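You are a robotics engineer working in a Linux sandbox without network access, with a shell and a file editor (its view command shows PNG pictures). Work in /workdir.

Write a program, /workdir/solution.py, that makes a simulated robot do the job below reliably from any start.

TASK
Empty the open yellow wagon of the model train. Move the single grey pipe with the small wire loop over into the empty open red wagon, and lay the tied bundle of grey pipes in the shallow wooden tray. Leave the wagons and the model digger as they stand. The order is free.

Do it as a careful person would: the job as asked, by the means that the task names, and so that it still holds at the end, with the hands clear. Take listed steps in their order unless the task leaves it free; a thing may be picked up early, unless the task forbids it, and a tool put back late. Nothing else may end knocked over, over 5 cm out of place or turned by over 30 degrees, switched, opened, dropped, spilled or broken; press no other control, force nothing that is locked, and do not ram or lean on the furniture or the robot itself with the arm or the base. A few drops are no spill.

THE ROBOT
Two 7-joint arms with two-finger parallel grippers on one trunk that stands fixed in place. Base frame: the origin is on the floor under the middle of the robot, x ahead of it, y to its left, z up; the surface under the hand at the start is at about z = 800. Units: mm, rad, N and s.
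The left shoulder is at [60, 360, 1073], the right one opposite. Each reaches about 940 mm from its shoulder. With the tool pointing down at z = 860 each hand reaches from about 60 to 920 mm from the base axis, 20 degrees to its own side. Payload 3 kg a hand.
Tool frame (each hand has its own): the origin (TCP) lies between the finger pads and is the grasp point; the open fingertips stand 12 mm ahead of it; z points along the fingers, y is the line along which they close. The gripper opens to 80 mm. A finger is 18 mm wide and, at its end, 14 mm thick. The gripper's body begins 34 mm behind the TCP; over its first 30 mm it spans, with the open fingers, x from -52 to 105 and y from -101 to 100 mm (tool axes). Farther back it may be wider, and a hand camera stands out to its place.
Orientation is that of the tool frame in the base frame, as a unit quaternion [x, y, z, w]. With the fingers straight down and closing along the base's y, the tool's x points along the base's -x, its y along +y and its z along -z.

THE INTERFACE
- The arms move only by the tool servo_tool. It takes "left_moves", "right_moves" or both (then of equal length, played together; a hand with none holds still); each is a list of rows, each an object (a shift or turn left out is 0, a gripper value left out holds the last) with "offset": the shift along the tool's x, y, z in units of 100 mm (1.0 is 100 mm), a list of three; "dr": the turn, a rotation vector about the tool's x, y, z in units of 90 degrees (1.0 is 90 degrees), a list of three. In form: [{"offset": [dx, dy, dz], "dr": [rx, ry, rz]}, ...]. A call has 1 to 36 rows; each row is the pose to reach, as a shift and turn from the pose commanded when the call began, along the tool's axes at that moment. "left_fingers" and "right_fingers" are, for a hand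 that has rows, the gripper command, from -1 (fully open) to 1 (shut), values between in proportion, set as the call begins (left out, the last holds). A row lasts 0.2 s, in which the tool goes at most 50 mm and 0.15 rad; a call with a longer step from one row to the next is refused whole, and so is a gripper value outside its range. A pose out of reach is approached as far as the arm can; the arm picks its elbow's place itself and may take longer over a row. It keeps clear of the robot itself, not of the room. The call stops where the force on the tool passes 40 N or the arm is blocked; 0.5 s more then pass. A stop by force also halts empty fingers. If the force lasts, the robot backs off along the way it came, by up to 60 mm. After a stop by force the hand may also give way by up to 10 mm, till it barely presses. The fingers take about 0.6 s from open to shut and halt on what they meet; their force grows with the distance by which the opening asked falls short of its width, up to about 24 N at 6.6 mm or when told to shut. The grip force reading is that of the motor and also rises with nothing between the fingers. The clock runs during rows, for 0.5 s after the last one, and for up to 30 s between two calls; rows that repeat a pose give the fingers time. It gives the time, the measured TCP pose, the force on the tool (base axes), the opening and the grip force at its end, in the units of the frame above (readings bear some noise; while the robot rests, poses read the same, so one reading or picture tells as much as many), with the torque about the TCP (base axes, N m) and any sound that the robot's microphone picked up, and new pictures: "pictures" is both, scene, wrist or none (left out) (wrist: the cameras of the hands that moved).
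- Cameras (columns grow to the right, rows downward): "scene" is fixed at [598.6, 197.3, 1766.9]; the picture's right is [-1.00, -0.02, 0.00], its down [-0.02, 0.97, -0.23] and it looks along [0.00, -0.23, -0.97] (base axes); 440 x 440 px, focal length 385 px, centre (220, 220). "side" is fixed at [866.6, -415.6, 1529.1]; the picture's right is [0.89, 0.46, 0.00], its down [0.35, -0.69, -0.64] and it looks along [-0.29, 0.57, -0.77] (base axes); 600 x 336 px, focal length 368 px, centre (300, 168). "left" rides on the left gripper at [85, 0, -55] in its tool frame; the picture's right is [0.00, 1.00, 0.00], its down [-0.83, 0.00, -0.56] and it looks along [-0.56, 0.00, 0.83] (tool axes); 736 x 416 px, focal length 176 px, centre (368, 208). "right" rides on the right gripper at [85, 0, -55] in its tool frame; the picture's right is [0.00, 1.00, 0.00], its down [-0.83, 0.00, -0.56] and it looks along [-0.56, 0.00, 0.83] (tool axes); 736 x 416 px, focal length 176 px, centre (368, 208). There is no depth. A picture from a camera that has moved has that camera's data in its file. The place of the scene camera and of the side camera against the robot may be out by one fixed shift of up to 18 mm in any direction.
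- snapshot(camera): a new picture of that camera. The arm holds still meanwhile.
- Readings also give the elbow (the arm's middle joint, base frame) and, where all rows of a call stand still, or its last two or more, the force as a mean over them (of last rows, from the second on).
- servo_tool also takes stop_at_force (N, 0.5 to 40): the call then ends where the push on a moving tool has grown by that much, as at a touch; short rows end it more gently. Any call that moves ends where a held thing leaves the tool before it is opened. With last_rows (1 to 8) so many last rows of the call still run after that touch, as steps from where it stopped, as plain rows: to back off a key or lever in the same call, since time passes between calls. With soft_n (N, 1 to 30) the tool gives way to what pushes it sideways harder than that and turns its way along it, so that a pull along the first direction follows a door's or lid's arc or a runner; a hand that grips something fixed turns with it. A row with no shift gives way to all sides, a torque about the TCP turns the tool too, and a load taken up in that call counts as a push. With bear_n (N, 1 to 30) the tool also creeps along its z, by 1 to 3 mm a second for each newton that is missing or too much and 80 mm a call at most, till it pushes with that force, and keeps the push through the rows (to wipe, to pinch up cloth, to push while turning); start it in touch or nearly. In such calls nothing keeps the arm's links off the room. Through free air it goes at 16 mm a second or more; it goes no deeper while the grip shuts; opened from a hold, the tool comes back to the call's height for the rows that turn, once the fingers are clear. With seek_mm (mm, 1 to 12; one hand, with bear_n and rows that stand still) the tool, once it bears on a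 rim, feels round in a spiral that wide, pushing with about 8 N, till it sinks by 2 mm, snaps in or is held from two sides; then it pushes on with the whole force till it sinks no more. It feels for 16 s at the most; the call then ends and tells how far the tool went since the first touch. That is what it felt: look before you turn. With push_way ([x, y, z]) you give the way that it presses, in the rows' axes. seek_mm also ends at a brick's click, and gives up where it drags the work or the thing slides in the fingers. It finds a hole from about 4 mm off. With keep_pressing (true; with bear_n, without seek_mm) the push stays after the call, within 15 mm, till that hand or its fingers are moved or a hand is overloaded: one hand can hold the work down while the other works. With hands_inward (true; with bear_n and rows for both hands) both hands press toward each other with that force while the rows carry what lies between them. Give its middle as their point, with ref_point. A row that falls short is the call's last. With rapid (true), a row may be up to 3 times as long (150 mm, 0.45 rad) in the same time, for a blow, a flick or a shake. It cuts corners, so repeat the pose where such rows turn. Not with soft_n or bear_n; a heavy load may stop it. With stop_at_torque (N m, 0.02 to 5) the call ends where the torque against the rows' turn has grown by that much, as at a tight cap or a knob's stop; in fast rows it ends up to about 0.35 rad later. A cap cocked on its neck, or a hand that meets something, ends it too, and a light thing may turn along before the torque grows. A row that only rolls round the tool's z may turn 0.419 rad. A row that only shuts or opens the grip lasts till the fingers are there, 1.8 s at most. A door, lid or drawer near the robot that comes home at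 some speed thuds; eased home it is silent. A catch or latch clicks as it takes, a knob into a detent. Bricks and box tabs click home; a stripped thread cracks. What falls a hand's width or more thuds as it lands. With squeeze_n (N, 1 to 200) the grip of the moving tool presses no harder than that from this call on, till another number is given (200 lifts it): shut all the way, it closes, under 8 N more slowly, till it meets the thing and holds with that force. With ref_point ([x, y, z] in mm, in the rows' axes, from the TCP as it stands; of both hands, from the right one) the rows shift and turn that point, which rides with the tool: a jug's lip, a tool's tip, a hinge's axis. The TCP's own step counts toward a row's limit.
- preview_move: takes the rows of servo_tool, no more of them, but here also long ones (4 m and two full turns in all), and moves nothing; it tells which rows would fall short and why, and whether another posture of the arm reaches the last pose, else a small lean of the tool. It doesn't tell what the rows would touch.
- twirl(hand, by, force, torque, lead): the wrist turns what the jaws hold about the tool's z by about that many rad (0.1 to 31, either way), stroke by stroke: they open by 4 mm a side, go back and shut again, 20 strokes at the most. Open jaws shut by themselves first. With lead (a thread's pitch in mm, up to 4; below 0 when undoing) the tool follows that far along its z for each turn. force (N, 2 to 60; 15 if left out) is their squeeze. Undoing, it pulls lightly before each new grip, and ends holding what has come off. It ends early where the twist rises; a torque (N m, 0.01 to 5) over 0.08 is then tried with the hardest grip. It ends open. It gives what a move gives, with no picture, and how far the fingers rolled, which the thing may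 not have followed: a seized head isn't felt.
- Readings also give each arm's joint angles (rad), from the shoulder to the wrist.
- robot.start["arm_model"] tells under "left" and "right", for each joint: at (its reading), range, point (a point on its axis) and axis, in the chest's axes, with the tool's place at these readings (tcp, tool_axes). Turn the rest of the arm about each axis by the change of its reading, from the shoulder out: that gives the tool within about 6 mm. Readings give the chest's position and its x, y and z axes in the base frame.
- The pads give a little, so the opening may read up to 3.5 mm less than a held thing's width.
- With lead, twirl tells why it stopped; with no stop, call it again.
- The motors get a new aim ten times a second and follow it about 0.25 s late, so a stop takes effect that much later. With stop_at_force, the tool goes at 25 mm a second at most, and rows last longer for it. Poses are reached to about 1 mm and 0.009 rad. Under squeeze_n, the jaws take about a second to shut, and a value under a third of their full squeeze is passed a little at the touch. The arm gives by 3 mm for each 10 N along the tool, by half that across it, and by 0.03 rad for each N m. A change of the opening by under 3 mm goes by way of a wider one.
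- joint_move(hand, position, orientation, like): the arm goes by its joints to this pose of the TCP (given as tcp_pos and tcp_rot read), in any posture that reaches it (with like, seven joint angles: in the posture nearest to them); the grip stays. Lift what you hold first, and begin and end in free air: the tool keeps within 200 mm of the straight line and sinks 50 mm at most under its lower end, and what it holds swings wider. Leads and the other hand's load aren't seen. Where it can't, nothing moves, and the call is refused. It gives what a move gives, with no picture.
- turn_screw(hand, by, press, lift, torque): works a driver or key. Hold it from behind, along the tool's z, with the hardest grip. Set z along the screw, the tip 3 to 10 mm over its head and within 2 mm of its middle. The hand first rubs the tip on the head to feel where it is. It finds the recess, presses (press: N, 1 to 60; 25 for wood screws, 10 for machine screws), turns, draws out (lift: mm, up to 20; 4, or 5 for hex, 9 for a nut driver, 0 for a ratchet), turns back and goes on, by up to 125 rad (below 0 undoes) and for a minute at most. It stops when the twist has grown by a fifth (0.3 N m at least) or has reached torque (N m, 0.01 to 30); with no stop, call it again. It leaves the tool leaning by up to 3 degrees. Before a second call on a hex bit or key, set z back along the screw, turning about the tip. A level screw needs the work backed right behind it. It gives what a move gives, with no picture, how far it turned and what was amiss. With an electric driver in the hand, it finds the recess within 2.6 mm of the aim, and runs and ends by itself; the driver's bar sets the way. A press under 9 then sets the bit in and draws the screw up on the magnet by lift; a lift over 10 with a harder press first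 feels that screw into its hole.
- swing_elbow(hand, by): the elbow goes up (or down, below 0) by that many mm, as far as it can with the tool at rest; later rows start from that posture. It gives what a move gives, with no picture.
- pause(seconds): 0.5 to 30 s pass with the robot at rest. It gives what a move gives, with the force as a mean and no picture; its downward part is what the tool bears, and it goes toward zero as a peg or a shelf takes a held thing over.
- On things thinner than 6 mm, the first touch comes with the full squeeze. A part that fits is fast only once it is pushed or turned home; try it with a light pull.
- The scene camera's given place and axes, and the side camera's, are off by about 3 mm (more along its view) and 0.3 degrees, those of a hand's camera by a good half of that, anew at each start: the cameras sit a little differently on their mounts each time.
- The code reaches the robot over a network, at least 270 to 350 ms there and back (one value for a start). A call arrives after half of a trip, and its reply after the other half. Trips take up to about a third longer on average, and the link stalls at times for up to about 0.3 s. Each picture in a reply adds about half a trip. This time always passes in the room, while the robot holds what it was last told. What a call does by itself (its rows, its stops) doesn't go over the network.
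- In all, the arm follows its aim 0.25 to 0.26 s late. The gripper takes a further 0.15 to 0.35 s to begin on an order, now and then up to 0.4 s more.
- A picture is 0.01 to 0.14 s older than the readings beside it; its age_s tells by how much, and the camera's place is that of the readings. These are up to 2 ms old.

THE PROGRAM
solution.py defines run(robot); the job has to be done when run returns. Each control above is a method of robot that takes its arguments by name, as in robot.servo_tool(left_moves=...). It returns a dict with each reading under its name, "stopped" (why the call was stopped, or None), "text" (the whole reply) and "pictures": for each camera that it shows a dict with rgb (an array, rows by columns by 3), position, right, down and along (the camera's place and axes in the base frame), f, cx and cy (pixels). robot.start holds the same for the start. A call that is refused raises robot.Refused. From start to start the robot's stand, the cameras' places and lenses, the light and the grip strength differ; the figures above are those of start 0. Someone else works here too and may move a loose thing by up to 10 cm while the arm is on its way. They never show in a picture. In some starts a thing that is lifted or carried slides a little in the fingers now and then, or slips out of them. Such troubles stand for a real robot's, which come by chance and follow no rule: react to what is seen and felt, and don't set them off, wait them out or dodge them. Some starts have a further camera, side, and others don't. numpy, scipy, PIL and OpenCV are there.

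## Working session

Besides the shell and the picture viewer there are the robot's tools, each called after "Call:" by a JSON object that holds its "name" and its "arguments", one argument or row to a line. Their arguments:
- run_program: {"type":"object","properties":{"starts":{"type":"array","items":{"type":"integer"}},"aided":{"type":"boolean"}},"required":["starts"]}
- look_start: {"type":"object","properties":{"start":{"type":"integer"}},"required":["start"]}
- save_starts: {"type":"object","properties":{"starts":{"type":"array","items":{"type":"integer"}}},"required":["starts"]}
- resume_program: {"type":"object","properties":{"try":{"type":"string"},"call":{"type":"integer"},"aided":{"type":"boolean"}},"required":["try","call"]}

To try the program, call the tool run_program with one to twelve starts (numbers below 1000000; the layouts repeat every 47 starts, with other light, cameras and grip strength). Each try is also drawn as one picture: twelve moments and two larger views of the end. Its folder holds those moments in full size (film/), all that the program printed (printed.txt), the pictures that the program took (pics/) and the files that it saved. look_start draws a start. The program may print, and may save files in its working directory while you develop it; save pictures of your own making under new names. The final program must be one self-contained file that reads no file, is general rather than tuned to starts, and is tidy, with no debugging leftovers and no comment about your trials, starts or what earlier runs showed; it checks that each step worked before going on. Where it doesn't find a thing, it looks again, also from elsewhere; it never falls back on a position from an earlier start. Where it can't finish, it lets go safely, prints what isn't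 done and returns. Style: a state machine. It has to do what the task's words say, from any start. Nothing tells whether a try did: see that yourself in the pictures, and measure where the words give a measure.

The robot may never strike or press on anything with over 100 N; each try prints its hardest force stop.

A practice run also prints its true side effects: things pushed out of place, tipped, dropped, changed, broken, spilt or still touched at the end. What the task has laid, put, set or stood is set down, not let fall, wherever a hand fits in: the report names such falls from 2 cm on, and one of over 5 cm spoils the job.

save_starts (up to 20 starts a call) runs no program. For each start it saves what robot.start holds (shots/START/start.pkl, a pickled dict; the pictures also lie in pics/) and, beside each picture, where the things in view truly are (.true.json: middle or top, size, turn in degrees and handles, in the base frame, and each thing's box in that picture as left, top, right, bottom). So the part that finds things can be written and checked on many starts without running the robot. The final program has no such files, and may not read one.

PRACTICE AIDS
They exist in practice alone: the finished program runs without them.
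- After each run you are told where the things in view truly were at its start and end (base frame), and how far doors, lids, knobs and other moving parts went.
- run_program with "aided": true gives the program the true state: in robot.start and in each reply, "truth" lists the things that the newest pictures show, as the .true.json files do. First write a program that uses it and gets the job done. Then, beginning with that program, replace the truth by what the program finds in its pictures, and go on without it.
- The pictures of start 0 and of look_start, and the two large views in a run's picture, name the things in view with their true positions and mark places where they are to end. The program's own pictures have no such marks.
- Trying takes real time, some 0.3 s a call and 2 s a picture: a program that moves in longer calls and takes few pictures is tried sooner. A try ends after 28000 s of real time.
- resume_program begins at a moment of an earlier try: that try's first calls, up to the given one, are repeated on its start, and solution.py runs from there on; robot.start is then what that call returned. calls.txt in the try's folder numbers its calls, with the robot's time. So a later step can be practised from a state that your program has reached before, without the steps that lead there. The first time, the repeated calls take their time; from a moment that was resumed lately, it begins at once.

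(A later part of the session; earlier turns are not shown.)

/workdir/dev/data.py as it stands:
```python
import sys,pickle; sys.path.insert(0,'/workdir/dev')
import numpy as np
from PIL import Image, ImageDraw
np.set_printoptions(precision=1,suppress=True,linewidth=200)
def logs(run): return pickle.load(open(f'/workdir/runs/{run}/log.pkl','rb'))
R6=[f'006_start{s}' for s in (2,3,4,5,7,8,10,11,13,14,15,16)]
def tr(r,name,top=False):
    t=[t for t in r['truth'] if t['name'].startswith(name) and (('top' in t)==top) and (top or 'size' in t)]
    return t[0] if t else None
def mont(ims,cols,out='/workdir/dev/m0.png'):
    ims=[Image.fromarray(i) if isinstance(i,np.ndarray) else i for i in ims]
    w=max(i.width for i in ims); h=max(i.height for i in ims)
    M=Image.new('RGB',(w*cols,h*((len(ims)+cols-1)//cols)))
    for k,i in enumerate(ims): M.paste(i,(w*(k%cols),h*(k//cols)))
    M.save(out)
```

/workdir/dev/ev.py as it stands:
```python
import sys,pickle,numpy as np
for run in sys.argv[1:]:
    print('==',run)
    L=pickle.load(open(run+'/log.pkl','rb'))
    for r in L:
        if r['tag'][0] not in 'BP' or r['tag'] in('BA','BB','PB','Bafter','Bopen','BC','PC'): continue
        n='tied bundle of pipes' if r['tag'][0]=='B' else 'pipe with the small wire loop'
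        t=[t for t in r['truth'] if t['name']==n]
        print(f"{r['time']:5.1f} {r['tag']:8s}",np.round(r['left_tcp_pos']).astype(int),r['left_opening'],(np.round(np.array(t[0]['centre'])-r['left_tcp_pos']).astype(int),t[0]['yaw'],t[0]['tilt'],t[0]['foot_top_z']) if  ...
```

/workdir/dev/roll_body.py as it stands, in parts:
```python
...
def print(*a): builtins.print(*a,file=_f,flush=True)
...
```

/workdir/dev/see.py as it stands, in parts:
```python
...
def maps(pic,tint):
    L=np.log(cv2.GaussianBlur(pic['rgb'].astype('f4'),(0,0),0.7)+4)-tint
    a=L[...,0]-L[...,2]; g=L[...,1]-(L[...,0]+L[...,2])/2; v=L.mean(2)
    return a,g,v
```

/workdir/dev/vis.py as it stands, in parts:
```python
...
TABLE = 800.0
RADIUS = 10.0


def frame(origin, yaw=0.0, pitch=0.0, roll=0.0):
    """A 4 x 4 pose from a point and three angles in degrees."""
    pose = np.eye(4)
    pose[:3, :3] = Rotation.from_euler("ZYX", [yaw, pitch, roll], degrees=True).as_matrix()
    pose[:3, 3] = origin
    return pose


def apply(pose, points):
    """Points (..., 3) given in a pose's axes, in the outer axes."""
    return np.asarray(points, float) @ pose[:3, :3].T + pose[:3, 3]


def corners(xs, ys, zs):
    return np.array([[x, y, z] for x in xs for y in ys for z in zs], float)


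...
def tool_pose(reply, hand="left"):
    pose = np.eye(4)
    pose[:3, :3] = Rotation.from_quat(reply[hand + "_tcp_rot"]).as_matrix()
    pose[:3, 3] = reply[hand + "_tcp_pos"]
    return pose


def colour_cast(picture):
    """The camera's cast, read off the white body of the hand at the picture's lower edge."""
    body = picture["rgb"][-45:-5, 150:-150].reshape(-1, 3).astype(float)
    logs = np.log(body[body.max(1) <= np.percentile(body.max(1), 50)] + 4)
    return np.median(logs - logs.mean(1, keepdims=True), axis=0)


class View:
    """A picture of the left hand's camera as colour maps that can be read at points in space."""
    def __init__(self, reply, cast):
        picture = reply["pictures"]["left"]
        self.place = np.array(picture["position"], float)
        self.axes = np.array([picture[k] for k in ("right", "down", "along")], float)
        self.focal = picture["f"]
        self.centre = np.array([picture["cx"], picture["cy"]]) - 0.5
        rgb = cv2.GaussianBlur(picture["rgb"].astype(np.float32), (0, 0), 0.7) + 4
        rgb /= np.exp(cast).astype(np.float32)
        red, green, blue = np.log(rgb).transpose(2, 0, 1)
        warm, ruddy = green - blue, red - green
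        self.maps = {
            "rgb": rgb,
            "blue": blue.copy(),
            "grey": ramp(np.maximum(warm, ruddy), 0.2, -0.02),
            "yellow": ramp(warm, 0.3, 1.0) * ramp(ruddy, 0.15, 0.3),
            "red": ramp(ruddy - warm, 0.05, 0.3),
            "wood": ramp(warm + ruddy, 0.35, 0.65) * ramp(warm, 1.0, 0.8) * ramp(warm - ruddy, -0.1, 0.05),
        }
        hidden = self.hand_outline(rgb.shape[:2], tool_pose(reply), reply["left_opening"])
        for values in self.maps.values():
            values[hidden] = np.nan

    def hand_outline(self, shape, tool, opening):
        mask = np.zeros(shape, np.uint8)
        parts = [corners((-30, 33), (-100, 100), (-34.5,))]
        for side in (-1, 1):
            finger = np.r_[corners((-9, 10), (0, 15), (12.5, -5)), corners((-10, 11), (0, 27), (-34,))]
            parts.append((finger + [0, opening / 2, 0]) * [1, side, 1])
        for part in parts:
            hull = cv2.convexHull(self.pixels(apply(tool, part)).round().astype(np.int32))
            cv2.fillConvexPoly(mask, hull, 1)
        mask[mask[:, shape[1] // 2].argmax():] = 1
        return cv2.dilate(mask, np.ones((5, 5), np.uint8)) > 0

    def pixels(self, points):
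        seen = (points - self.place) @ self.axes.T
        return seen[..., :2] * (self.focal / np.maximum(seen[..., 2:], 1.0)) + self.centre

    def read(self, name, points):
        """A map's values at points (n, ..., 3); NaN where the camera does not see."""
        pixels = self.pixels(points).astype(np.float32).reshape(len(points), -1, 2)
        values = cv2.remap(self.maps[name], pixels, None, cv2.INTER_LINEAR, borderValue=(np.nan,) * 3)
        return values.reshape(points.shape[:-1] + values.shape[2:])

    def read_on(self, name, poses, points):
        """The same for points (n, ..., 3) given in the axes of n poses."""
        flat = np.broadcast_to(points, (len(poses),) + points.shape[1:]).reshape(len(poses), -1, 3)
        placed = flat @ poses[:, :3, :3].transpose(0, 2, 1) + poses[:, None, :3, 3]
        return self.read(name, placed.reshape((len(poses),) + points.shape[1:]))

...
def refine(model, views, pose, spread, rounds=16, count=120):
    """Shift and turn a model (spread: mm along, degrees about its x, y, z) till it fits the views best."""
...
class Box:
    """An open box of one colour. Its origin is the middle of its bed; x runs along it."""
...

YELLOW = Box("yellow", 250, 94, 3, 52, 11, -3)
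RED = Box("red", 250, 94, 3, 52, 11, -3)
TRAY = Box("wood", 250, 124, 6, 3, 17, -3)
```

View /workdir/dev/m0.png

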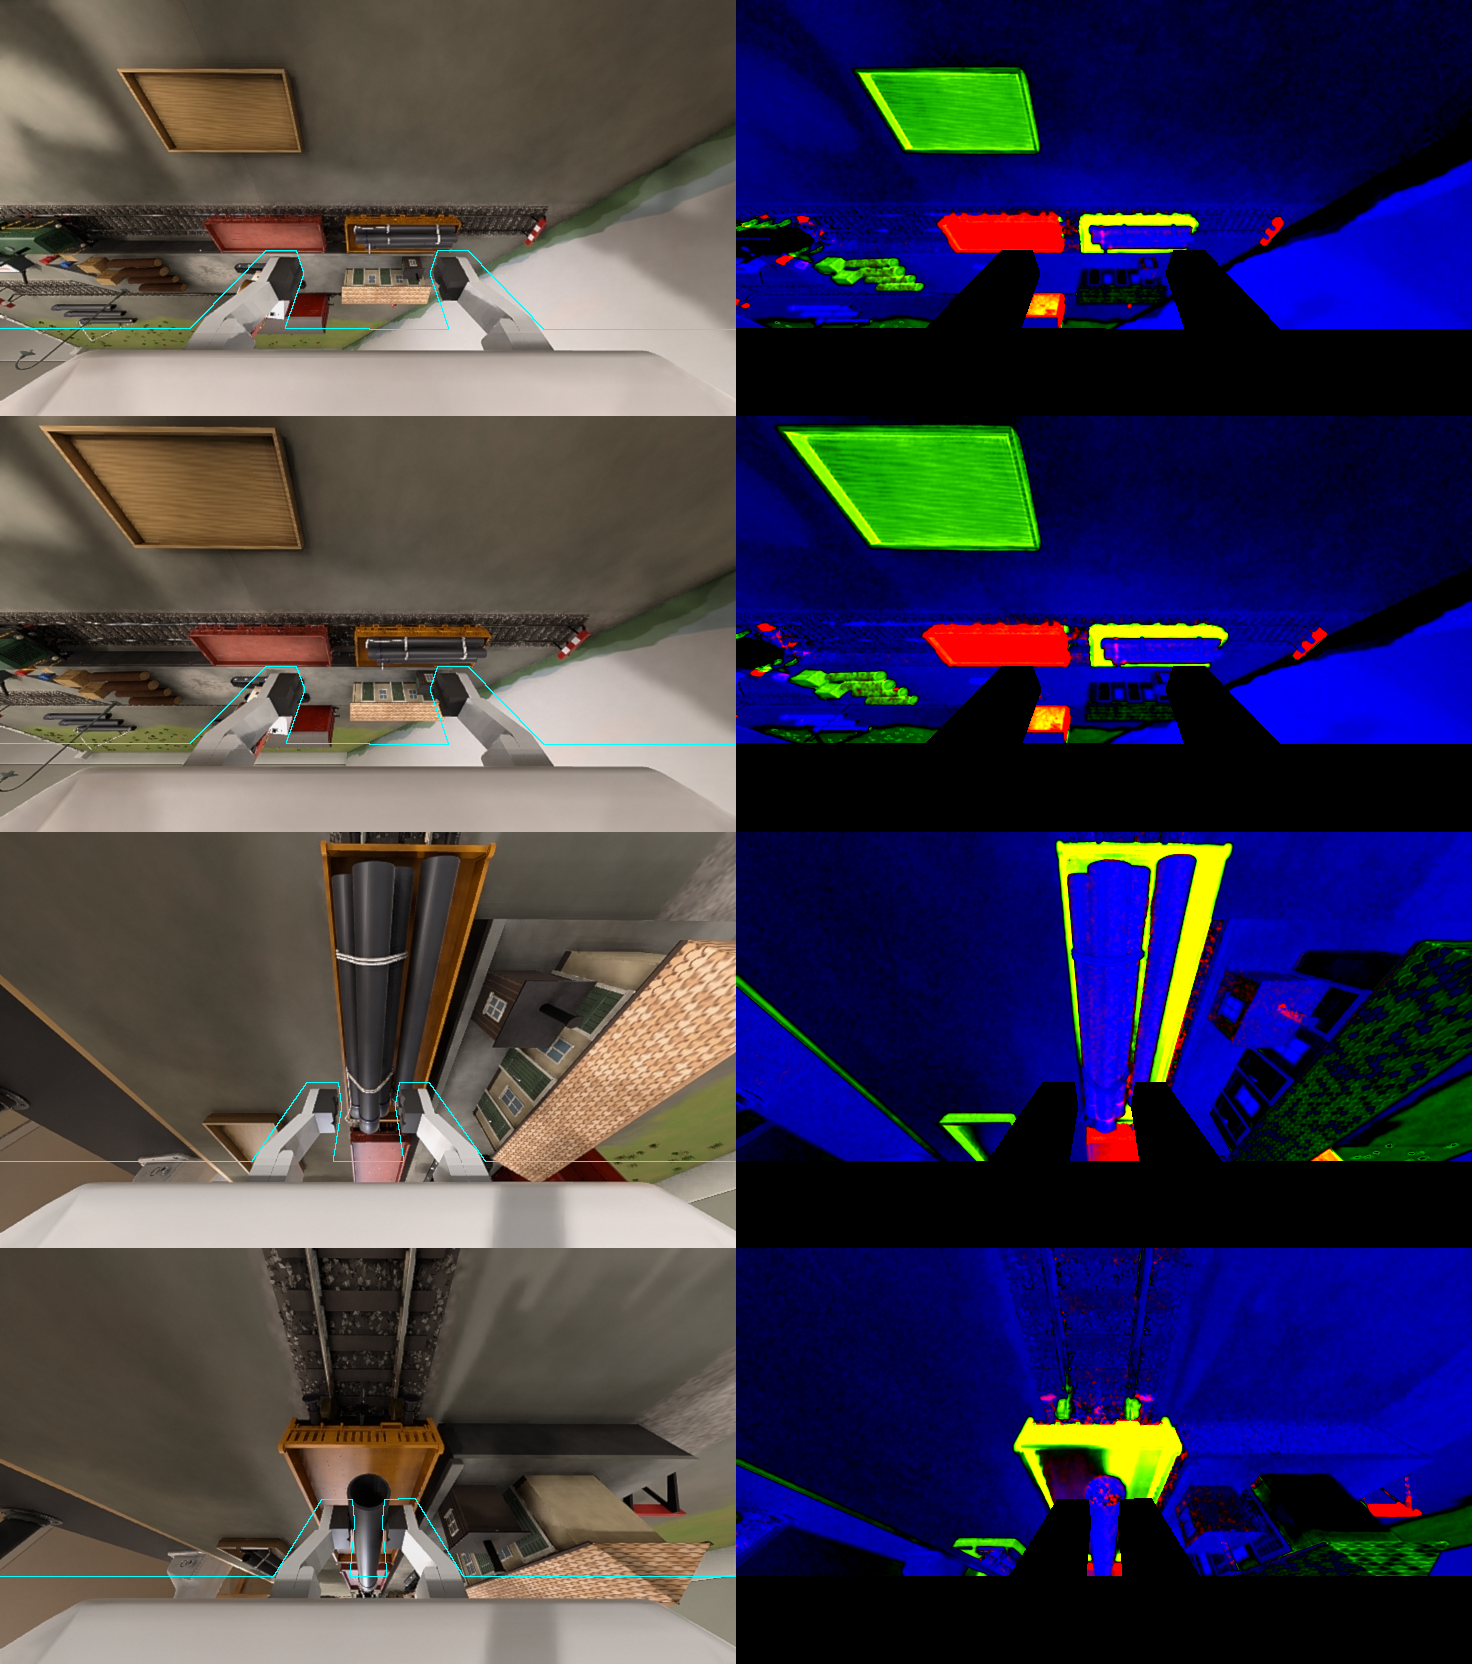

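```bash
cd /workdir/dev; python3 ev.py ../runs/006_start5 | grep ' P'; python3 - <<'E'
from data import *
import cv2
ims=[]
for run,tags in (('006_start2','Plift Pcarry Pover Blift Bover'),('006_start5','Plift Pcarry Pover Bcarry'),('006_start3','Pcarry')):
    for r in logs(run):
        if r['tag'] in tags.split():
            im=r['pictures']['left']['rgb']
            im=cv2.resize(im[200:360,318:418],None,fx=3,fy=3,interpolation=cv2.INTER_CUBIC) if r['tag'][0]=='P' else cv2.resize(im[40:360,268:468],None,fx=1.5,fy=1.5,interpolation=cv2.INTER_CUBIC)
            cv2.putText(im,run[4:]+r['tag'],(3,12),0,.45,(0,255,255)); ims.append(im)
mont(ims,5)
E
```

```text
 45.8 PA       [ 621  194 1004] 79.5 (array([  42,    0, -133]), -90.0, 0, [851.0, 891.0]) 
 54.9 Pnudged  [645 266 878] 30.1 (array([ 12, -72,  -7]), -85.0, 0, [851.0, 891.0]) 
 58.6 Pgrip    [649 267 868] 19.9 (array([  0, -73,   4]), -90.0, 0, [852.0, 892.0]) 
 60.7 Plift    [648 266 894] 19.6 (array([  0, -72, -10]), -90.0, 5, [856.0, 912.0]) 
 63.5 Pcarry   [637  76 897] 19.6 (array([ -1, -73, -10]), -90.0, 5, [860.0, 915.0]) 
 67.6 Pover    [ 636 -194  890] 19.6 (array([  0, -73,  -8]), -90.0, 4, [855.0, 909.0]) 
 69.6 Pdown    [ 636 -194  877] 18.6 (array([ -3, -73,  -6]), -90.0, 19, [849.0, 893.0]) : the force on the tool 
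 73.9 Pafter   [ 638 -124  966] 29.4 (array([ -11, -143,  -97]), -90.0, 36, [846.0, 892.0]) 
```

View /workdir/dev/m0.png

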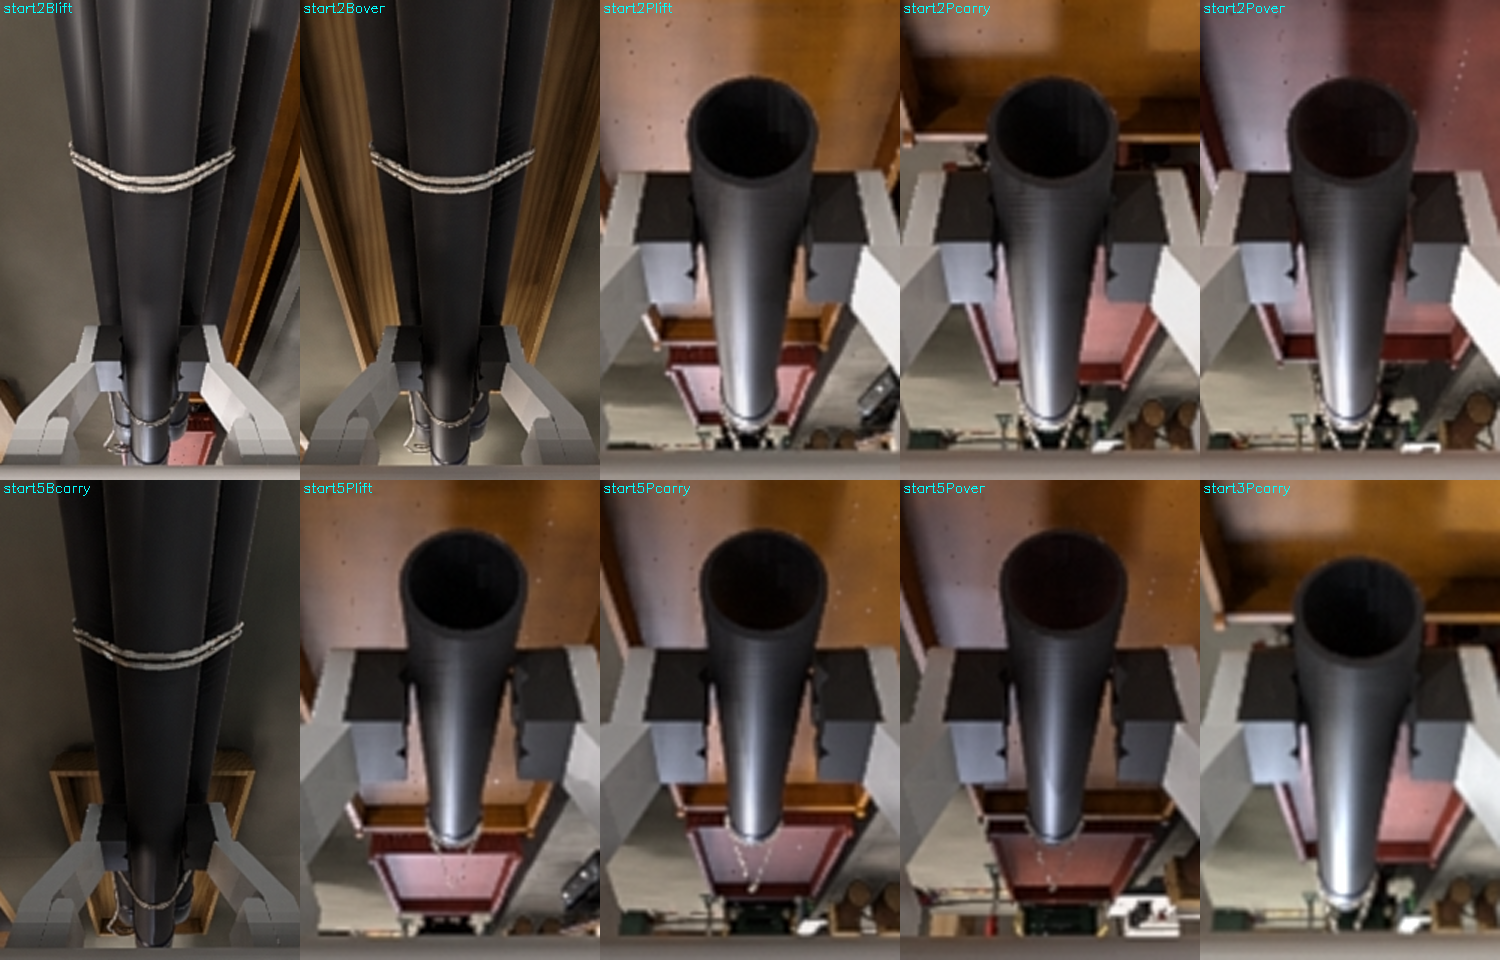

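```bash
cd /workdir/dev; python3 - <<'E'
s=open('vis.py').read()
old=s[s.index("        parts = [corners((-30, 33)"):s.index("    def pixels")]
new='''        parts = [corners((-30, 16), (-100, 100), (-34,))]
        for side in (-1, 1):
            pad = corners((-8, 7), (1, 14), (12, -5))
            shank = np.r_[corners((-8, 7), (8, 14), (0,)), corners((-10, 11), (13, 27), (-34,))]
            parts += [(part + [0, opening / 2, 0]) * [1, side, 1] for part in (pad, shank)]
        for part in parts:
            hull = cv2.convexHull(self.pixels(apply(tool, part)).round().astype(np.int32))
            cv2.fillConvexPoly(mask, hull, 1)
        mask[mask[:, shape[1] // 2].argmax():] = 1
        return cv2.dilate(mask, np.ones((3, 3), np.uint8)) > 0

'''
s=s.replace(old,new)
s+='''

def unit(vectors):
    return vectors / np.maximum(np.linalg.norm(vectors, axis=-1, keepdims=True), 1e-9)


def edge_evidence(view, poses, points, outward, outline, visible):
    """How well a grey thing's edges (n, m) show: a step in colour, with grey on the inner side."""
    pixel = np.linalg.norm(points - view.eye(poses)[:, None], axis=-1, keepdims=True) / view.focal
    near = (outward * pixel)[:, :, None] * np.array([[-1.0], [1.0]])
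    rgb = view.read_on("rgb", poses, points[:, :, None] + near)
    step = np.linalg.norm(rgb[:, :, 0] - rgb[:, :, 1], axis=-1) / (rgb.mean((2, 3)) + 15)
    gaps = np.array([[-1.5], [-4.0], [-7.5], [1.5], [4.0], [7.5]])
    grey = view.read_on("grey", poses, points[:, :, None] + outward[:, :, None] * gaps)
    contrast = np.nan_to_num(grey[..., :3] - grey[..., 3:]).mean(-1)
    evidence = STEPW * np.log1p(3 * np.nan_to_num(step)) * np.nan_to_num(grey[..., 1]) * visible + contrast * outline
    return evidence.sum(1) / np.maximum(visible.sum(1), 1)

STEPW=0.4
def pipe_sides(eye, centres, stations):
    """The lines along which parallel pipes turn away from the eye: points, outward, outline, visible."""
    to_eye = eye[:, None, 1:] - centres
    sine = np.minimum(RADIUS / np.linalg.norm(to_eye, axis=-1, keepdims=True), 1)[:, :, None]
    toward = unit(to_eye)[:, :, None]
    normal = sine * toward + np.sqrt(1 - sine ** 2) * toward[..., ::-1] * [[-1, 1], [1, -1]]
    limb = (centres[:, None] + RADIUS * normal).reshape(len(eye), -1, 2)
    ray, others = unit(limb - eye[:, None, 1:])[:, :, None], centres - limb[:, :, None]
    crossed = np.abs(others[..., 0] * ray[..., 1] - others[..., 1] * ray[..., 0]) < RADIUS - 0.5
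    covered = (crossed & ((others * ray).sum(-1) < 0)).any(-1)
    points = np.zeros(limb.shape[:2] + (len(stations), 3))
    outward = np.zeros_like(points)
    points[..., 0], points[..., 1:] = stations, limb[:, :, None]
    outward[..., 1:] = normal.reshape(len(eye), -1, 1, 2)
    flags = [np.repeat(flag, len(stations), axis=1) for flag in (~crossed.any(-1), ~covered)]
    return [points.reshape(len(eye), -1, 3), outward.reshape(len(eye), -1, 3)] + flags


class Pipe:
    """The single pipe. Its origin is the middle of its axis; x runs to the socket, z to the loop's tip."""

    half = 100.0
    centres = np.zeros((1, 2))

    def __init__(self):
        angles = np.radians(np.arange(0, 360, 30))
        self.radial = np.tile(np.c_[0 * angles, np.sin(angles), np.cos(angles)], (2, 1))
        self.facing = np.repeat([[-1.0, 0, 0], [1.0, 0, 0]], len(angles), axis=0)
        self.rims = self.half * self.facing + self.radial * np.repeat([[RADIUS], [11.5]], len(angles), axis=0)

    def score(self, view, poses):
        eye = view.eye(poses)
        sides = pipe_sides(eye, self.centres, np.linspace(-97, 72, 20))
        sight = eye[:, None] - self.rims
        wall, face = (sight * self.radial).sum(-1) > 0, (sight * self.facing).sum(-1) > 0
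        outward = unit(np.cross(np.cross(self.radial, self.facing), sight))
        outward *= np.sign((outward * (self.radial + self.facing)).sum(-1, keepdims=True))
        ends = np.broadcast_to(self.rims, sight.shape), outward, wall != face, wall != face
        return 0.7 * edge_evidence(view, poses, *sides) + 0.3 * edge_evidence(view, poses, *ends)


class Bundle:
    """Three pipes under two white ties. Its origin is the middle of the top pipe's axis; x runs along it."""

    half = 108.0

    def __init__(self,a=11.5,b=19.0,t=54):
        self.centres = np.array([[0.0, 0.0], [-a, -b], [a, -b]])
        angles = np.radians(np.arange(-150, 181, 30))
        normals = np.c_[np.sin(angles), np.cos(angles)]
        points = self.centres[(normals @ self.centres.T + [0.1, 0, 0]).argmax(1)] + (RADIUS + 1) * normals
        closed = np.r_[points, points[:1]]
        run = np.r_[0, np.cumsum(np.linalg.norm(np.diff(closed, axis=0), axis=1))]
        even = np.linspace(0, run[-1], 30, endpoint=False)
        ring = np.c_[np.interp(even, run, closed[:, 0]), np.interp(even, run, closed[:, 1])]
        self.tie_normals = unit((np.roll(ring, -1, 0) - np.roll(ring, 1, 0))[:, ::-1] * [-1, 1])
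        self.ring = ring
        self.ties = np.zeros((len(ring), 2, 3, 3))
        self.ties[..., 0] = np.array([[-t], [t]]) + [0, -6, 6]
        self.ties[..., 1:] = ring[:, None, None]

    def score(self, view, poses):
        eye = view.eye(poses)
        sides = pipe_sides(eye, self.centres, np.array([-92, -80, -68, -40, -20, 0, 20, 40, 68, 80, 92]))
        seen = ((eye[:, None, 1:] - self.ring) * self.tie_normals).sum(-1) > 0
        blue = view.read_on("blue", poses, self.ties[None])
        white = np.nan_to_num(np.clip(blue[..., 0] - blue[..., 1:].max(-1), 0, 1)).mean(-1)
        return edge_evidence(view, poses, *sides) + 0.6 * (white * seen).sum(1) / seen.sum(1)


PIPE, BUNDLE = Pipe(), Bundle()
'''
open('vis.py','w').write(s)
E
cat >> data.py <<'E'
from scipy.spatial.transform import Rotation
def ang(T): return Rotation.from_matrix(T[:3,:3]).as_euler('ZYX',degrees=True)
def show(T): return np.r_[T[:3,3],ang(T)]
def by(L,tag,k=0): return [r for r in L if r['tag']==tag][k]
E
cat > t1.py <<'E'
from data import *
import vis,time
from vis import *
rng=np.random.default_rng(1)
for run in R6:
    L=logs(run); cast=colour_cast(L[0]['pictures']['left']); V=lambda *t:[View(by(L,x),cast) for x in t]
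    r=by(L,'S2'); red=np.array(tr(r,'red wagon bed',True)['top']); tray=np.array(tr(L[0],'pipe tray',True)['top']); yel=red+[0,303.5,0]
    S=V('S0','S2','S4'); out=run[4:].ljust(8)
    t0=time.time()
    for m,c in ((YELLOW,yel),(RED,red),(TRAY,tray)):
        T,s=refine(m,S,frame(c+[*rng.normal(0,3,2),0],-90+rng.normal(0,1)),[5,5,0,0,0,2])
        out+=f" {show(T)[[0,1,3]]-[c[0],c[1],-90]} {s:.2f}"
    T,s=refine(YELLOW,V('BA','BB'),frame(yel,-90),[5,5,0,0,0,2]); out+=f" Yc{show(T)[[0,1,3]]-[yel[0],yel[1],-90]} {s:.2f}"
    c=np.array(tr(by(L,'BA'),'tied')['centre'])+[0,0,9.5]
    T,s=refine(BUNDLE,V('BA','BB'),frame(c+rng.normal(0,3,3),-90),[6,6,6,10,3,3]); out+=f" B{show(T)-[*c,-90,0,0]} {s:.2f}"
    print(out,f'{time.time()-t0:.1f}s')
E
python3 t1.py
```

```text
start2   [-6.  -3.8 -0.5] 0.43 [-3.   1.  -0.5] 0.51 [1.  3.1 0.1] 0.68 Yc[-1.1 -2.6 -0. ] 0.48 B[ 0.  12.3 -3.6 -0.1 -0.6 -2. ] 1.12 0.8s
start3   [-7.4 -3.7 -0.5] 0.38 [-2.7  1.7 -0.2] 0.45 [1.3 2.  0.3] 0.70 Yc[ 1.1 -2.4  0.2] 0.45 B[ 1.7 12.2 -5.2 -0.4 -1.4 -0.7] 1.07 0.8s
start4   [-7.1 -2.3 -1. ] 0.39 [-13.3   2.3   1.5] 0.45 [-1.9  0.6 -0.3] 0.64 Yc[0.6 2.6 0.4] 0.48 B[ 0.4 16.8 -2.6 -0.5 -1.9  0.1] 1.10 0.8s
start5   [-5.5 -1.1 -0.5] 0.43 [-2.1  0.7  0.1] 0.43 [0.2 3.6 0.2] 0.76 Yc[2.3 0.4 0.4] 0.49 B[ 3.4 14.7 -3.7 -0.3 -1.3 -1.1] 1.08 0.8s
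start7   [-9.2 -4.6 -0.5] 0.36 [-10.1   1.    1. ] 0.55 [-0.9  0.8 -0. ] 0.62 Yc[-2.3 -1.9  0. ] 0.47 B[-2.1 13.1 -2.9  0.  -0.3  0.2] 1.10 0.9s
start8   [-7.8 -6.2 -0.1] 0.47 [-5.7 -2.  -0.3] 0.53 [-1.7 -0.3 -0.1] 0.68 Yc[-3.7 -0.7 -0. ] 0.48 B[-3.2 14.  -2.9  0.  -0.5  0.3] 1.12 0.8s
start10  [-6.  -3.6 -0.6] 0.44 [-10.1   1.9   1.6] 0.43 [ 1.3 -0.6  0.2] 0.65 Yc[0.6 0.4 0.1] 0.48 B[ 1.5 14.  -2.9 -0.2 -1.7 -0.3] 1.13 0.9s
start11  [-1.1 -2.3 -0.3] 0.46 [-0.   0.4 -0.8] 0.49 [0.7 1.9 0.4] 0.74 Yc[ 0.8 -1.5  0.1] 0.50 B[ 0.9 12.6 -1.4 -0.2 -0.8  0.4] 1.12 0.9s
start13  [-5.3 -5.6 -1.5] 0.34 [-11.1   0.    1.3] 0.41 [-1.3 -3.1 -0.2] 0.70 Yc[-1.4 -0.8  0. ] 0.48 B[-2.  13.2 -0.2 -0.5 -0.8  0. ] 1.06 0.9s
start14  [-7.3 -1.8  0.3] 0.42 [-3.8  4.8 -0.2] 0.57 [ 5.4  5.8 -0. ] 0.75 Yc[ 1.3 -6.1 -0.1] 0.49 B[ 3.7  8.7 -9.2 -0.2 -0.3 -2.2] 1.05 0.9s
start15  [-8.  -2.6 -0.9] 0.43 [-5.   1.7 -0.2] 0.48 [-0.5  2.4 -0. ] 0.65 Yc[0.4 2.5 0.4] 0.49 B[  4.7  -5.    1.7   0.   -0.6 -12.5] 0.68 0.8s
start16  [-4.4 -3.3 -0.2] 0.45 [-1.6  1.3 -0.2] 0.47 [ 2.2  1.3 -0. ] 0.77 Yc[-0.2 -2.1  0.3] 0.50 B[ 0.7 13.1 -3.2  0.4  0.  -0.4] 1.15 0.8s
```

```bash
cd /workdir/dev; cat > t2.py <<'E'
from data import *
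from vis import *
ims=[]
for run,tags,ax in (('006_start2',('BC','BA'),0),('006_start5',('end',),1)):
    L=logs(run); cast=colour_cast(L[0]['pictures']['left'])
    for tag in tags:
        r=by(L,tag); v=View(r,cast); c=np.array(tr(r,'tied')['centre']); print(c,tr(r,'tied'))
        for dz in (20,0):
            ys,xs=np.meshgrid(np.arange(-125,125,.2),np.arange(-35,35,.2))
            X=np.dstack([xs+c[0],ys+c[1],0*xs+c[2]+dz])
            im=np.nan_to_num(v.read('rgb',X)); im=((im/255).clip(0,1)**.7*255).astype('u1')[::2]
            for y in range(-120,121,20): cv2.line(im,((y+125)*5,0),((y+125)*5,8),(0,255,255)); cv2.putText(im,str(y),((y+125)*5+2,10),0,.35,(0,255,255))
            ims.append(im)
# wagon from the side
L=logs('006_start2'); r=by(L,'Bcarry'); ims.append(cv2.resize(by(L,'S3')['pictures']['left']['rgb'][195:265,180:500],None,fx=3.9,fy=2.5,interpolation=cv2.INTER_CUBIC))
mont(ims,1)
E
python3 t2.py
```

```text
[627. 233. 872.] {'name': 'tied bundle of pipes', 'centre': [627.0, 233.0, 872.0], 'size': [215.0, 49.0, 41.0], 'yaw': -90.0, 'tilt': 0, 'foot_top_z': [851.0, 892.0]}
[627. 233. 872.] {'name': 'tied bundle of pipes', 'centre': [627.0, 233.0, 872.0], 'size': [215.0, 49.0, 41.0], 'yaw': -90.0, 'tilt': 0, 'foot_top_z': [851.0, 892.0]}
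[ 401. -150.  824.] {'name': 'tied bundle of pipes', 'centre': [401.0, -150.0, 824.0], 'size': [215.0, 49.0, 41.0], 'yaw': -90.0, 'tilt': 0, 'foot_top_z': [804.0, 845.0]}
```

View /workdir/dev/m0.png

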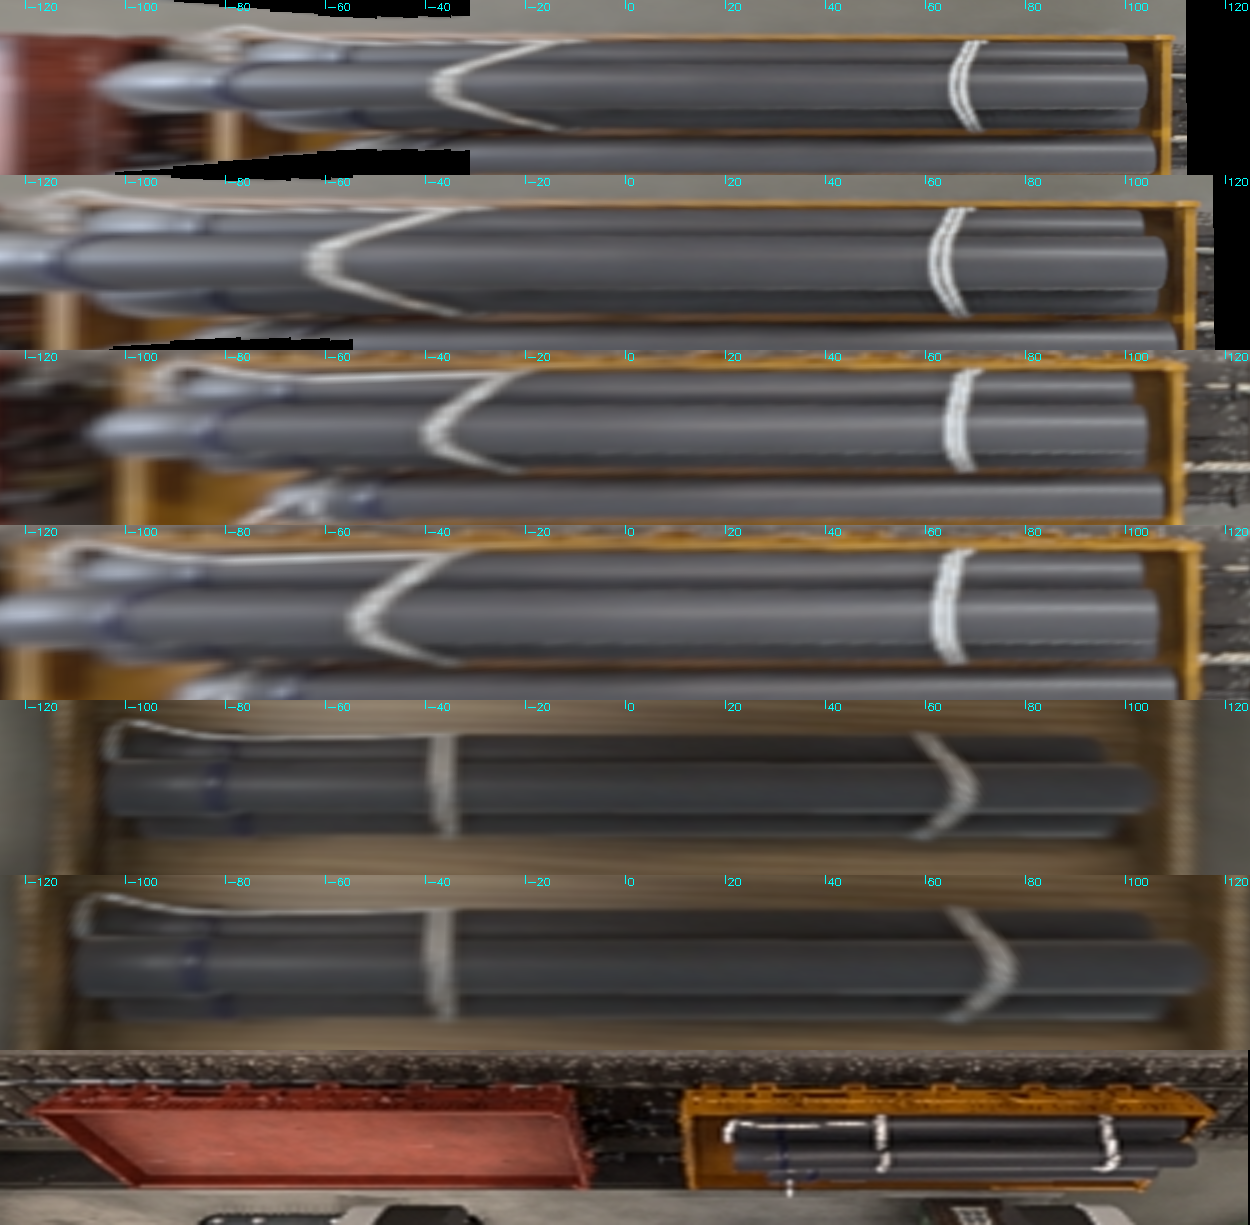

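```bash
cd /workdir/dev; python3 - <<'E'
s=open('vis.py').read()
i=s.index("class Pipe:")
s=s[:i]+'''class Pipe:
    """The single pipe. Its origin is the middle of its axis; x runs to the socket, z to the loop's tip."""

    half = 100.0
    centres = np.zeros((1, 2))
    stations = np.linspace(-97, 72, 20)

    def __init__(self):
        angles = np.radians(np.arange(0, 360, 30))
        self.radial = np.tile(np.c_[0 * angles, np.sin(angles), np.cos(angles)], (2, 1))
        self.facing = np.repeat([[-1.0, 0, 0], [1.0, 0, 0]], len(angles), axis=0)
        self.rims = self.half * self.facing + self.radial * np.repeat([[RADIUS], [SOCKET]], len(angles), axis=0)

    def score(self, view, poses):
        eye = view.eye(poses)
        sides = pipe_sides(eye, self.centres, self.stations)
        sight = eye[:, None] - self.rims
        wall, face = (sight * self.radial).sum(-1) > 0, (sight * self.facing).sum(-1) > 0
        outward = unit(np.cross(np.cross(self.radial, self.facing), sight))
        outward *= np.sign((outward * (self.radial + self.facing)).sum(-1, keepdims=True))
        ends = np.broadcast_to(self.rims, sight.shape), outward, wall != face, wall != face
        return 0.75 * edge_evidence(view, poses, *sides) + 0.25 * edge_evidence(view, poses, *ends)


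class Bundle(Pipe):
    """Three pipes under two white ties. Its origin is the middle of the top pipe's axis; x runs to the sockets."""

    half = 104.0
    stations = np.array([-92, -80, -55, -35, -15, 5, 25, 50, 62, 74])

    def __init__(self,a=11.5,b=19.0):
        super().__init__()
        self.centres = np.array([[0.0, 0.0], [-a, -b], [a, -b]])
        angles = np.radians(np.arange(-150, 181, 30))
        normals = np.c_[np.sin(angles), np.cos(angles)]
        points = self.centres[(normals @ self.centres.T + [0.1, 0, 0]).argmax(1)] + (RADIUS + 1) * normals
        closed = np.r_[points, points[:1]]
        run = np.r_[0, np.cumsum(np.linalg.norm(np.diff(closed, axis=0), axis=1))]
        even = np.linspace(0, run[-1], 30, endpoint=False)
        ring = np.c_[np.interp(even, run, closed[:, 0]), np.interp(even, run, closed[:, 1])]
        self.tie_normals = unit((np.roll(ring, -1, 0) - np.roll(ring, 1, 0))[:, ::-1] * [-1, 1])
        self.ring = ring
        self.ties = np.zeros((len(ring), 2, 3, 3))
        self.ties[..., 0] = np.array([[-66.5], [37.0]]) + [0, -6, 6]
        self.ties[..., 1:] = ring[:, None, None]

    def score(self, view, poses):
        seen = ((view.eye(poses)[:, None, 1:] - self.ring) * self.tie_normals).sum(-1) > 0
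        blue = view.read_on("blue", poses, self.ties[None])
        white = np.nan_to_num(np.clip(blue[..., 0] - blue[..., 1:].max(-1), 0, 1)).mean(-1)
        return super().score(view, poses) + 0.6 * (white * seen).sum(1) / np.maximum(seen.sum(1), 1)


PIPE, BUNDLE = Pipe(), Bundle()
'''
s=s.replace("RADIUS = 10.0","RADIUS = 10.0\nSOCKET = 11.5")
open('vis.py','w').write(s)
E
cat > t1.py <<'E'
from data import *
import vis,time
from vis import *
rng=np.random.default_rng(1)
D={}
def add(k,v): D.setdefault(k,[]).append(v)
for run in R6:
    L=logs(run); cast=colour_cast(L[0]['pictures']['left']); V=lambda *t:[View(by(L,x),cast) for x in t]
    r=by(L,'S2'); red=np.array(tr(r,'red wagon bed',True)['top']); tray=np.array(tr(L[0],'pipe tray',True)['top']); yel=red+[0,303.5,0]
    S=V('S0','S2','S4'); B=V('BA','BB')
    for foot,Ln,W in ((-3,250,94),(-10,250,94),(-16,250,94),(-10,252,96),(-10,248,92)):
      for col,c,vs,n in (('yellow',yel,S,'S'),('red',red,S,'S'),('yellow',yel,B,'B'),('red',red,B,'B')):
        T,s=refine(Box(col,Ln,W,3,52,11,foot),vs,frame(c+[*rng.normal(0,3,2),0],-90+rng.normal(0,1)),[5,5,0,0,0,2])
        add((col,n,foot,Ln,W),np.r_[show(T)[[0,1,3]]-[c[0],c[1],-90],100*s])
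    c=np.array(tr(by(L,'BA'),'tied')['centre'])+[0,0,9.5]
    for a,b in ((11.5,19),(11,18),(11.5,20),(12,19),(10.5,18)):
        T,s=refine(Bundle(a,b),B,frame(c+rng.normal(0,2,3),-90),[4,4,4,6,2,2]); add(('B',a,b),np.r_[show(T)-[*c,-90,0,0],100*s])
    if any(r['tag']=='PB' for r in L):
        c=np.array(tr(by(L,'PA'),'pipe with')['centre'])+[0,0,-9]
        T,s=refine(PIPE,V('PA','PB'),frame(c+rng.normal(0,3,3),-90),[6,6,6,0,3,3]); add(('P',),np.r_[show(T)-[*c,-90,0,0],100*s])
for k in sorted(D,key=str): print(k,np.mean(D[k],0),np.std(D[k],0))
E
python3 t1.py
```

```text
('B', 10.5, 18) [ -0.1   1.4   1.8   0.1  -1.5  -0.  121.6] [1.8 2.  1.8 0.1 0.3 1.1 2.9]
('B', 11, 18) [  0.1   1.5   1.8   0.1  -1.3  -1.3 126.6] [1.9 2.  1.9 0.1 0.3 0.7 3.2]
('B', 11.5, 19) [  0.    1.4   1.7   0.   -1.5  -0.6 126.3] [1.9 2.  1.9 0.2 0.3 0.8 3.4]
('B', 11.5, 20) [ -0.1   1.4   1.5  -0.   -1.7   1.  122.1] [1.8 2.  1.8 0.1 0.2 1.3 3.3]
('B', 12, 19) [  0.1   1.4   1.4  -0.   -1.5  -0.7 126.9] [1.7 2.  1.9 0.1 0.3 0.3 3.5]
('P',) [  0.4   0.7  -2.    0.1  -0.8   0.  112. ] [1.6 1.4 1.5 0.3 0.4 0.  4.4]
('red', 'B', -10, 248, 92) [ 1.8  1.  -0.5 53.4] [2.1 2.1 0.3 3.2]
('red', 'B', -10, 250, 94) [ 1.3  0.5 -0.3 56. ] [2.  2.4 0.3 2.1]
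('red', 'B', -10, 252, 96) [ 1.  -0.  -0.1 56.7] [2.  2.2 0.3 1.7]
('red', 'B', -16, 250, 94) [ 1.3 -4.9 -0.3 57.8] [2.  2.3 0.3 2.7]
('red', 'B', -3, 250, 94) [ 1.1  3.1 -0.3 49.7] [2.  7.9 0.3 2.9]
('red', 'S', -10, 248, 92) [-4.2 -0.3  0.2 55.4] [2.  2.3 0.4 6. ]
('red', 'S', -10, 250, 94) [-4.   0.2  0.3 63.2] [1.5 2.1 0.2 5.2]
('red', 'S', -10, 252, 96) [-3.9 -0.   0.4 68.9] [1.7 2.1 0.2 3.8]
('red', 'S', -16, 250, 94) [-1.7 -1.7  0.2 69.4] [1.6 2.4 0.2 2.8]
('red', 'S', -3, 250, 94) [-5.7  1.2  0.2 48. ] [4.2 1.6 0.8 4.8]
('yellow', 'B', -10, 248, 92) [ 0.6  0.2  0.2 49.3] [1.6 2.2 0.1 1.9]
('yellow', 'B', -10, 250, 94) [ 0.3 -1.   0.1 48.6] [1.5 2.3 0.2 1.3]
('yellow', 'B', -10, 252, 96) [-0.5 -2.1 -0.  46.6] [1.5 2.2 0.4 1.1]
('yellow', 'B', -16, 250, 94) [ 0.4 -1.  -0.  48.8] [1.5 2.3 0.2 1.2]
('yellow', 'B', -3, 250, 94) [-0.1 -1.   0.1 48.3] [1.7 2.3 0.2 1.4]
('yellow', 'S', -10, 248, 92) [-4.  -3.3 -0.2 48.1] [1.7 1.5 0.3 3.6]
('yellow', 'S', -10, 250, 94) [-3.7 -2.9 -0.1 50.6] [1.5 1.5 0.2 3.7]
('yellow', 'S', -10, 252, 96) [-3.5 -2.2 -0.1 50.5] [1.7 1.4 0.3 3.8]
('yellow', 'S', -16, 250, 94) [-0.7 -1.9  0.1 48.2] [1.5 1.8 0.3 2.9]
('yellow', 'S', -3, 250, 94) [-6.3 -3.4 -0.5 41.7] [2.  1.5 0.5 3.9]
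```

```bash
cd /workdir/dev; sed -i 's/3, 52, 11, -3)/3, 52, 11, -14)/; s/def __init__(self,a=11.5,b=19.0)/def __init__(self,a=11.5,b=18.5)/' vis.py; cat > t3.py <<'E'
from data import *
from vis import *
def mirror(views,tool_list,opening):
    # gradient strength on the two pads for trial sideways shifts of the camera
    pts=np.stack(np.meshgrid([7.0],np.arange(-4,20,.25)+opening/2,np.arange(-8,16,1.0),indexing='ij'),-1)[0]
    shifts=np.arange(-8,8.1,.25); tot=0
    for v,tool in zip(views,tool_list):
        P=np.array([[pts*[1,s,1]+[0,d,0] for s in (-1,1)] for d in shifts])
        g=np.log(v.raw(apply(tool,P)))
        e=np.abs(np.diff(g,axis=2)).mean(-1); e=e-e.mean((2,3),keepdims=True)
        tot=tot+(e[:,0]*e[:,1]).sum((1,2))/np.sqrt((e[:,0]**2).sum((1,2))*(e[:,1]**2).sum((1,2)))
    return shifts[tot.argmax()],tot.max()/len(views)
for run in R6:
    L=logs(run); cast=colour_cast(L[0]['pictures']['left'])
    def V(*t):
        out=[]
        for x in t:
            r=by(L,x); v=View(r,cast); v.maps['raw']=cv2.GaussianBlur(r['pictures']['left']['rgb'].astype('f4'),(0,0),.7)+10; v.raw=lambda P,v=v:v.read('raw',P); out.append(v)
        return out
    r=by(L,'BA'); tool=tool_pose(r); v=V('BA')[0]
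    c=np.array(tr(r,'tied')['centre'])+[0,0,9.5]
    T,s=refine(BUNDLE,V('BA','BB'),frame(c,-90),[4,4,4,6,2,2]); T2,s=refine(BUNDLE,V('BA','BB','BC'),frame(c,-90),[4,4,4,6,2,2])
    print(run[4:],'cam',apply(np.linalg.inv(tool),v.place),'err',(show(T)-[*c,-90,0,0])[:3],(show(T2)-[*c,-90,0,0])[:3],*['%.2f/%.2f'%mirror(V(*t),[tool_pose(by(L,x)) for x in t],80) for t in (('S0',),('S0','S2','S4'),('BA','BB'))])
E
python3 t3.py
```

```text
start2 cam [ 85.8   0.2 -54.6] err [-0.3  0.3  0.9] [-0.4  0.3  0.8] 0.75/0.80 0.75/0.73 0.00/0.51
start3 cam [ 84.7   0.6 -54.5] err [1.3 0.4 0.9] [1.3 0.5 1. ] 0.75/0.77 0.75/0.69 1.50/0.53
start4 cam [ 85.6  -0.1 -54.8] err [-0.2  4.8  3.4] [-0.2  4.8  3. ] 0.50/0.82 0.50/0.70 -0.25/0.56
start5 cam [ 85.5   0.6 -54.3] err [2.6 2.8 1.7] [2.4 2.6 1.6] 2.75/0.67 2.75/0.63 2.75/0.58
start7 cam [ 85.4  -0.9 -54.8] err [-2.1  0.6  1.2] [-2.1  0.6  1. ] -1.00/0.86 -1.00/0.74 -2.25/0.53
start8 cam [ 84.7  -0.9 -54.5] err [-3.3  1.9  0.9] [-3.2  2.1  1.2] -2.25/0.76 -2.25/0.66 -3.00/0.56
start10 cam [ 85.2   0.9 -54.6] err [1.  2.5 2.7] [1.3 2.6 2.5] 0.25/0.76 0.25/0.69 1.50/0.55
start11 cam [ 84.6   0.2 -54.5] err [0.6 0.4 2.8] [0.5 0.4 3. ] -0.75/0.68 -0.50/0.51 0.25/0.54
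start13 cam [ 84.6  -0.8 -54.7] err [-2.2  1.3  4.4] [-2.3  1.1  4. ] -2.00/0.78 -2.25/0.68 -2.50/0.59
start14 cam [ 84.3  -0.  -54.6] err [ 2.9 -3.1 -3.5] [ 3.  -3.2 -3.5] 2.50/0.77 2.25/0.61 3.25/0.44
start15 cam [ 85.7   0.4 -54.7] err [0.1 4.6 2.9] [0.  4.4 2.3] 0.00/0.71 0.00/0.74 0.00/0.58
start16 cam [ 84.4   0.6 -54.6] err [0.4 1.  0.9] [0.6 0.9 0.9] -0.50/0.80 -0.50/0.72 0.50/0.56
```

```bash
cd /workdir/dev; cat > t4.py <<'E'
exec(open('t3.py').read().split('for run in R6')[0])
for run in R6[:7]:
    L=logs(run); cast=colour_cast(L[0]['pictures']['left']); out=[]
    for r in L:
        if r['tag'] not in 'S0 S2 S4 BA BB BC PA PB PC'.split(): continue
        v=View(r,cast); v.maps['raw']=cv2.GaussianBlur(r['pictures']['left']['rgb'].astype('f4'),(0,0),.7)+10; v.raw=lambda P,v=v:v.read('raw',P)
        tool=tool_pose(r); s,q=mirror([v],[tool],r['left_opening'])
        cam=apply(np.linalg.inv(tool),v.place); col=v.pixels(apply(tool,[7,s,4]))[0]
        out.append(f"{r['tag']} {s:+.2f}({cam[1]:+.1f},{col:.1f})")
    print(' '.join(out[:9]))
E
python3 t4.py
```

```text
S0 +0.75(+0.7,367.9) S2 +0.75(+0.5,367.8) S4 +0.75(+0.4,368.0) BA +0.25(+0.2,367.8) BB +0.00(-0.1,367.8) BC +0.00(-0.4,368.1) PA -0.25(-0.2,367.7) PB +0.00(+0.0,367.8) PC -0.25(-0.4,367.8)
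S0 +0.75(+0.1,369.0) S2 +0.75(-0.0,369.2) S4 +1.00(+0.3,369.1) BA +1.50(+0.6,369.1) BB +1.75(+1.0,369.2) BC +1.50(+0.8,369.2) PA +1.75(+1.0,369.2) PB +1.50(+0.8,369.1) PC +1.50(+0.8,369.3)
S0 +0.50(+0.4,367.8) S2 +0.75(+0.9,367.6) S4 +0.50(+0.5,367.7) BA -0.25(-0.1,367.6) BB +0.00(-0.1,367.8) BC -0.25(-0.4,367.9) PA -0.50(-0.4,367.5) PB -0.25(-0.4,367.7) PC -0.25(-0.4,367.9)
S0 +2.75(+0.6,371.5) S2 +2.75(+0.6,371.5) S4 +2.50(+0.3,371.6) BA +2.75(+0.6,371.4) BB +2.75(+0.6,371.5) BC +3.25(+0.9,371.8) PA +3.25(+1.1,371.5) PB +3.00(+0.7,371.7) PC +2.75(+0.8,371.5)
S0 -1.00(+0.4,365.0) S2 -0.75(+0.6,365.3) S4 -1.00(+0.4,365.0) BA -2.25(-0.9,365.0) BB -2.00(-0.8,365.3) BC -1.75(-0.6,365.4) BA -1.75(-0.8,365.4) BB -2.00(-0.8,365.3) BC -2.00(-0.7,365.0)
S0 -2.25(-0.4,364.2) S2 -2.00(-0.3,364.2) S4 -2.25(-0.1,363.8) BA -3.00(-0.9,363.7) BB -3.00(-1.0,363.8) BC -2.50(-0.7,364.2) PA -2.75(-0.7,364.0) PB -2.75(-0.9,364.2) PC -3.00(-0.8,363.8)
S0 +0.25(+0.0,368.2) S2 +0.00(-0.5,368.2) S4 +0.25(+0.1,368.1) BA +1.25(+0.9,368.0) BB +1.50(+0.9,368.5) BC +1.25(+0.8,368.2) PA +1.25(+0.6,368.3) PB +1.25(+1.1,368.2) PC +1.25(+0.9,368.4)
```

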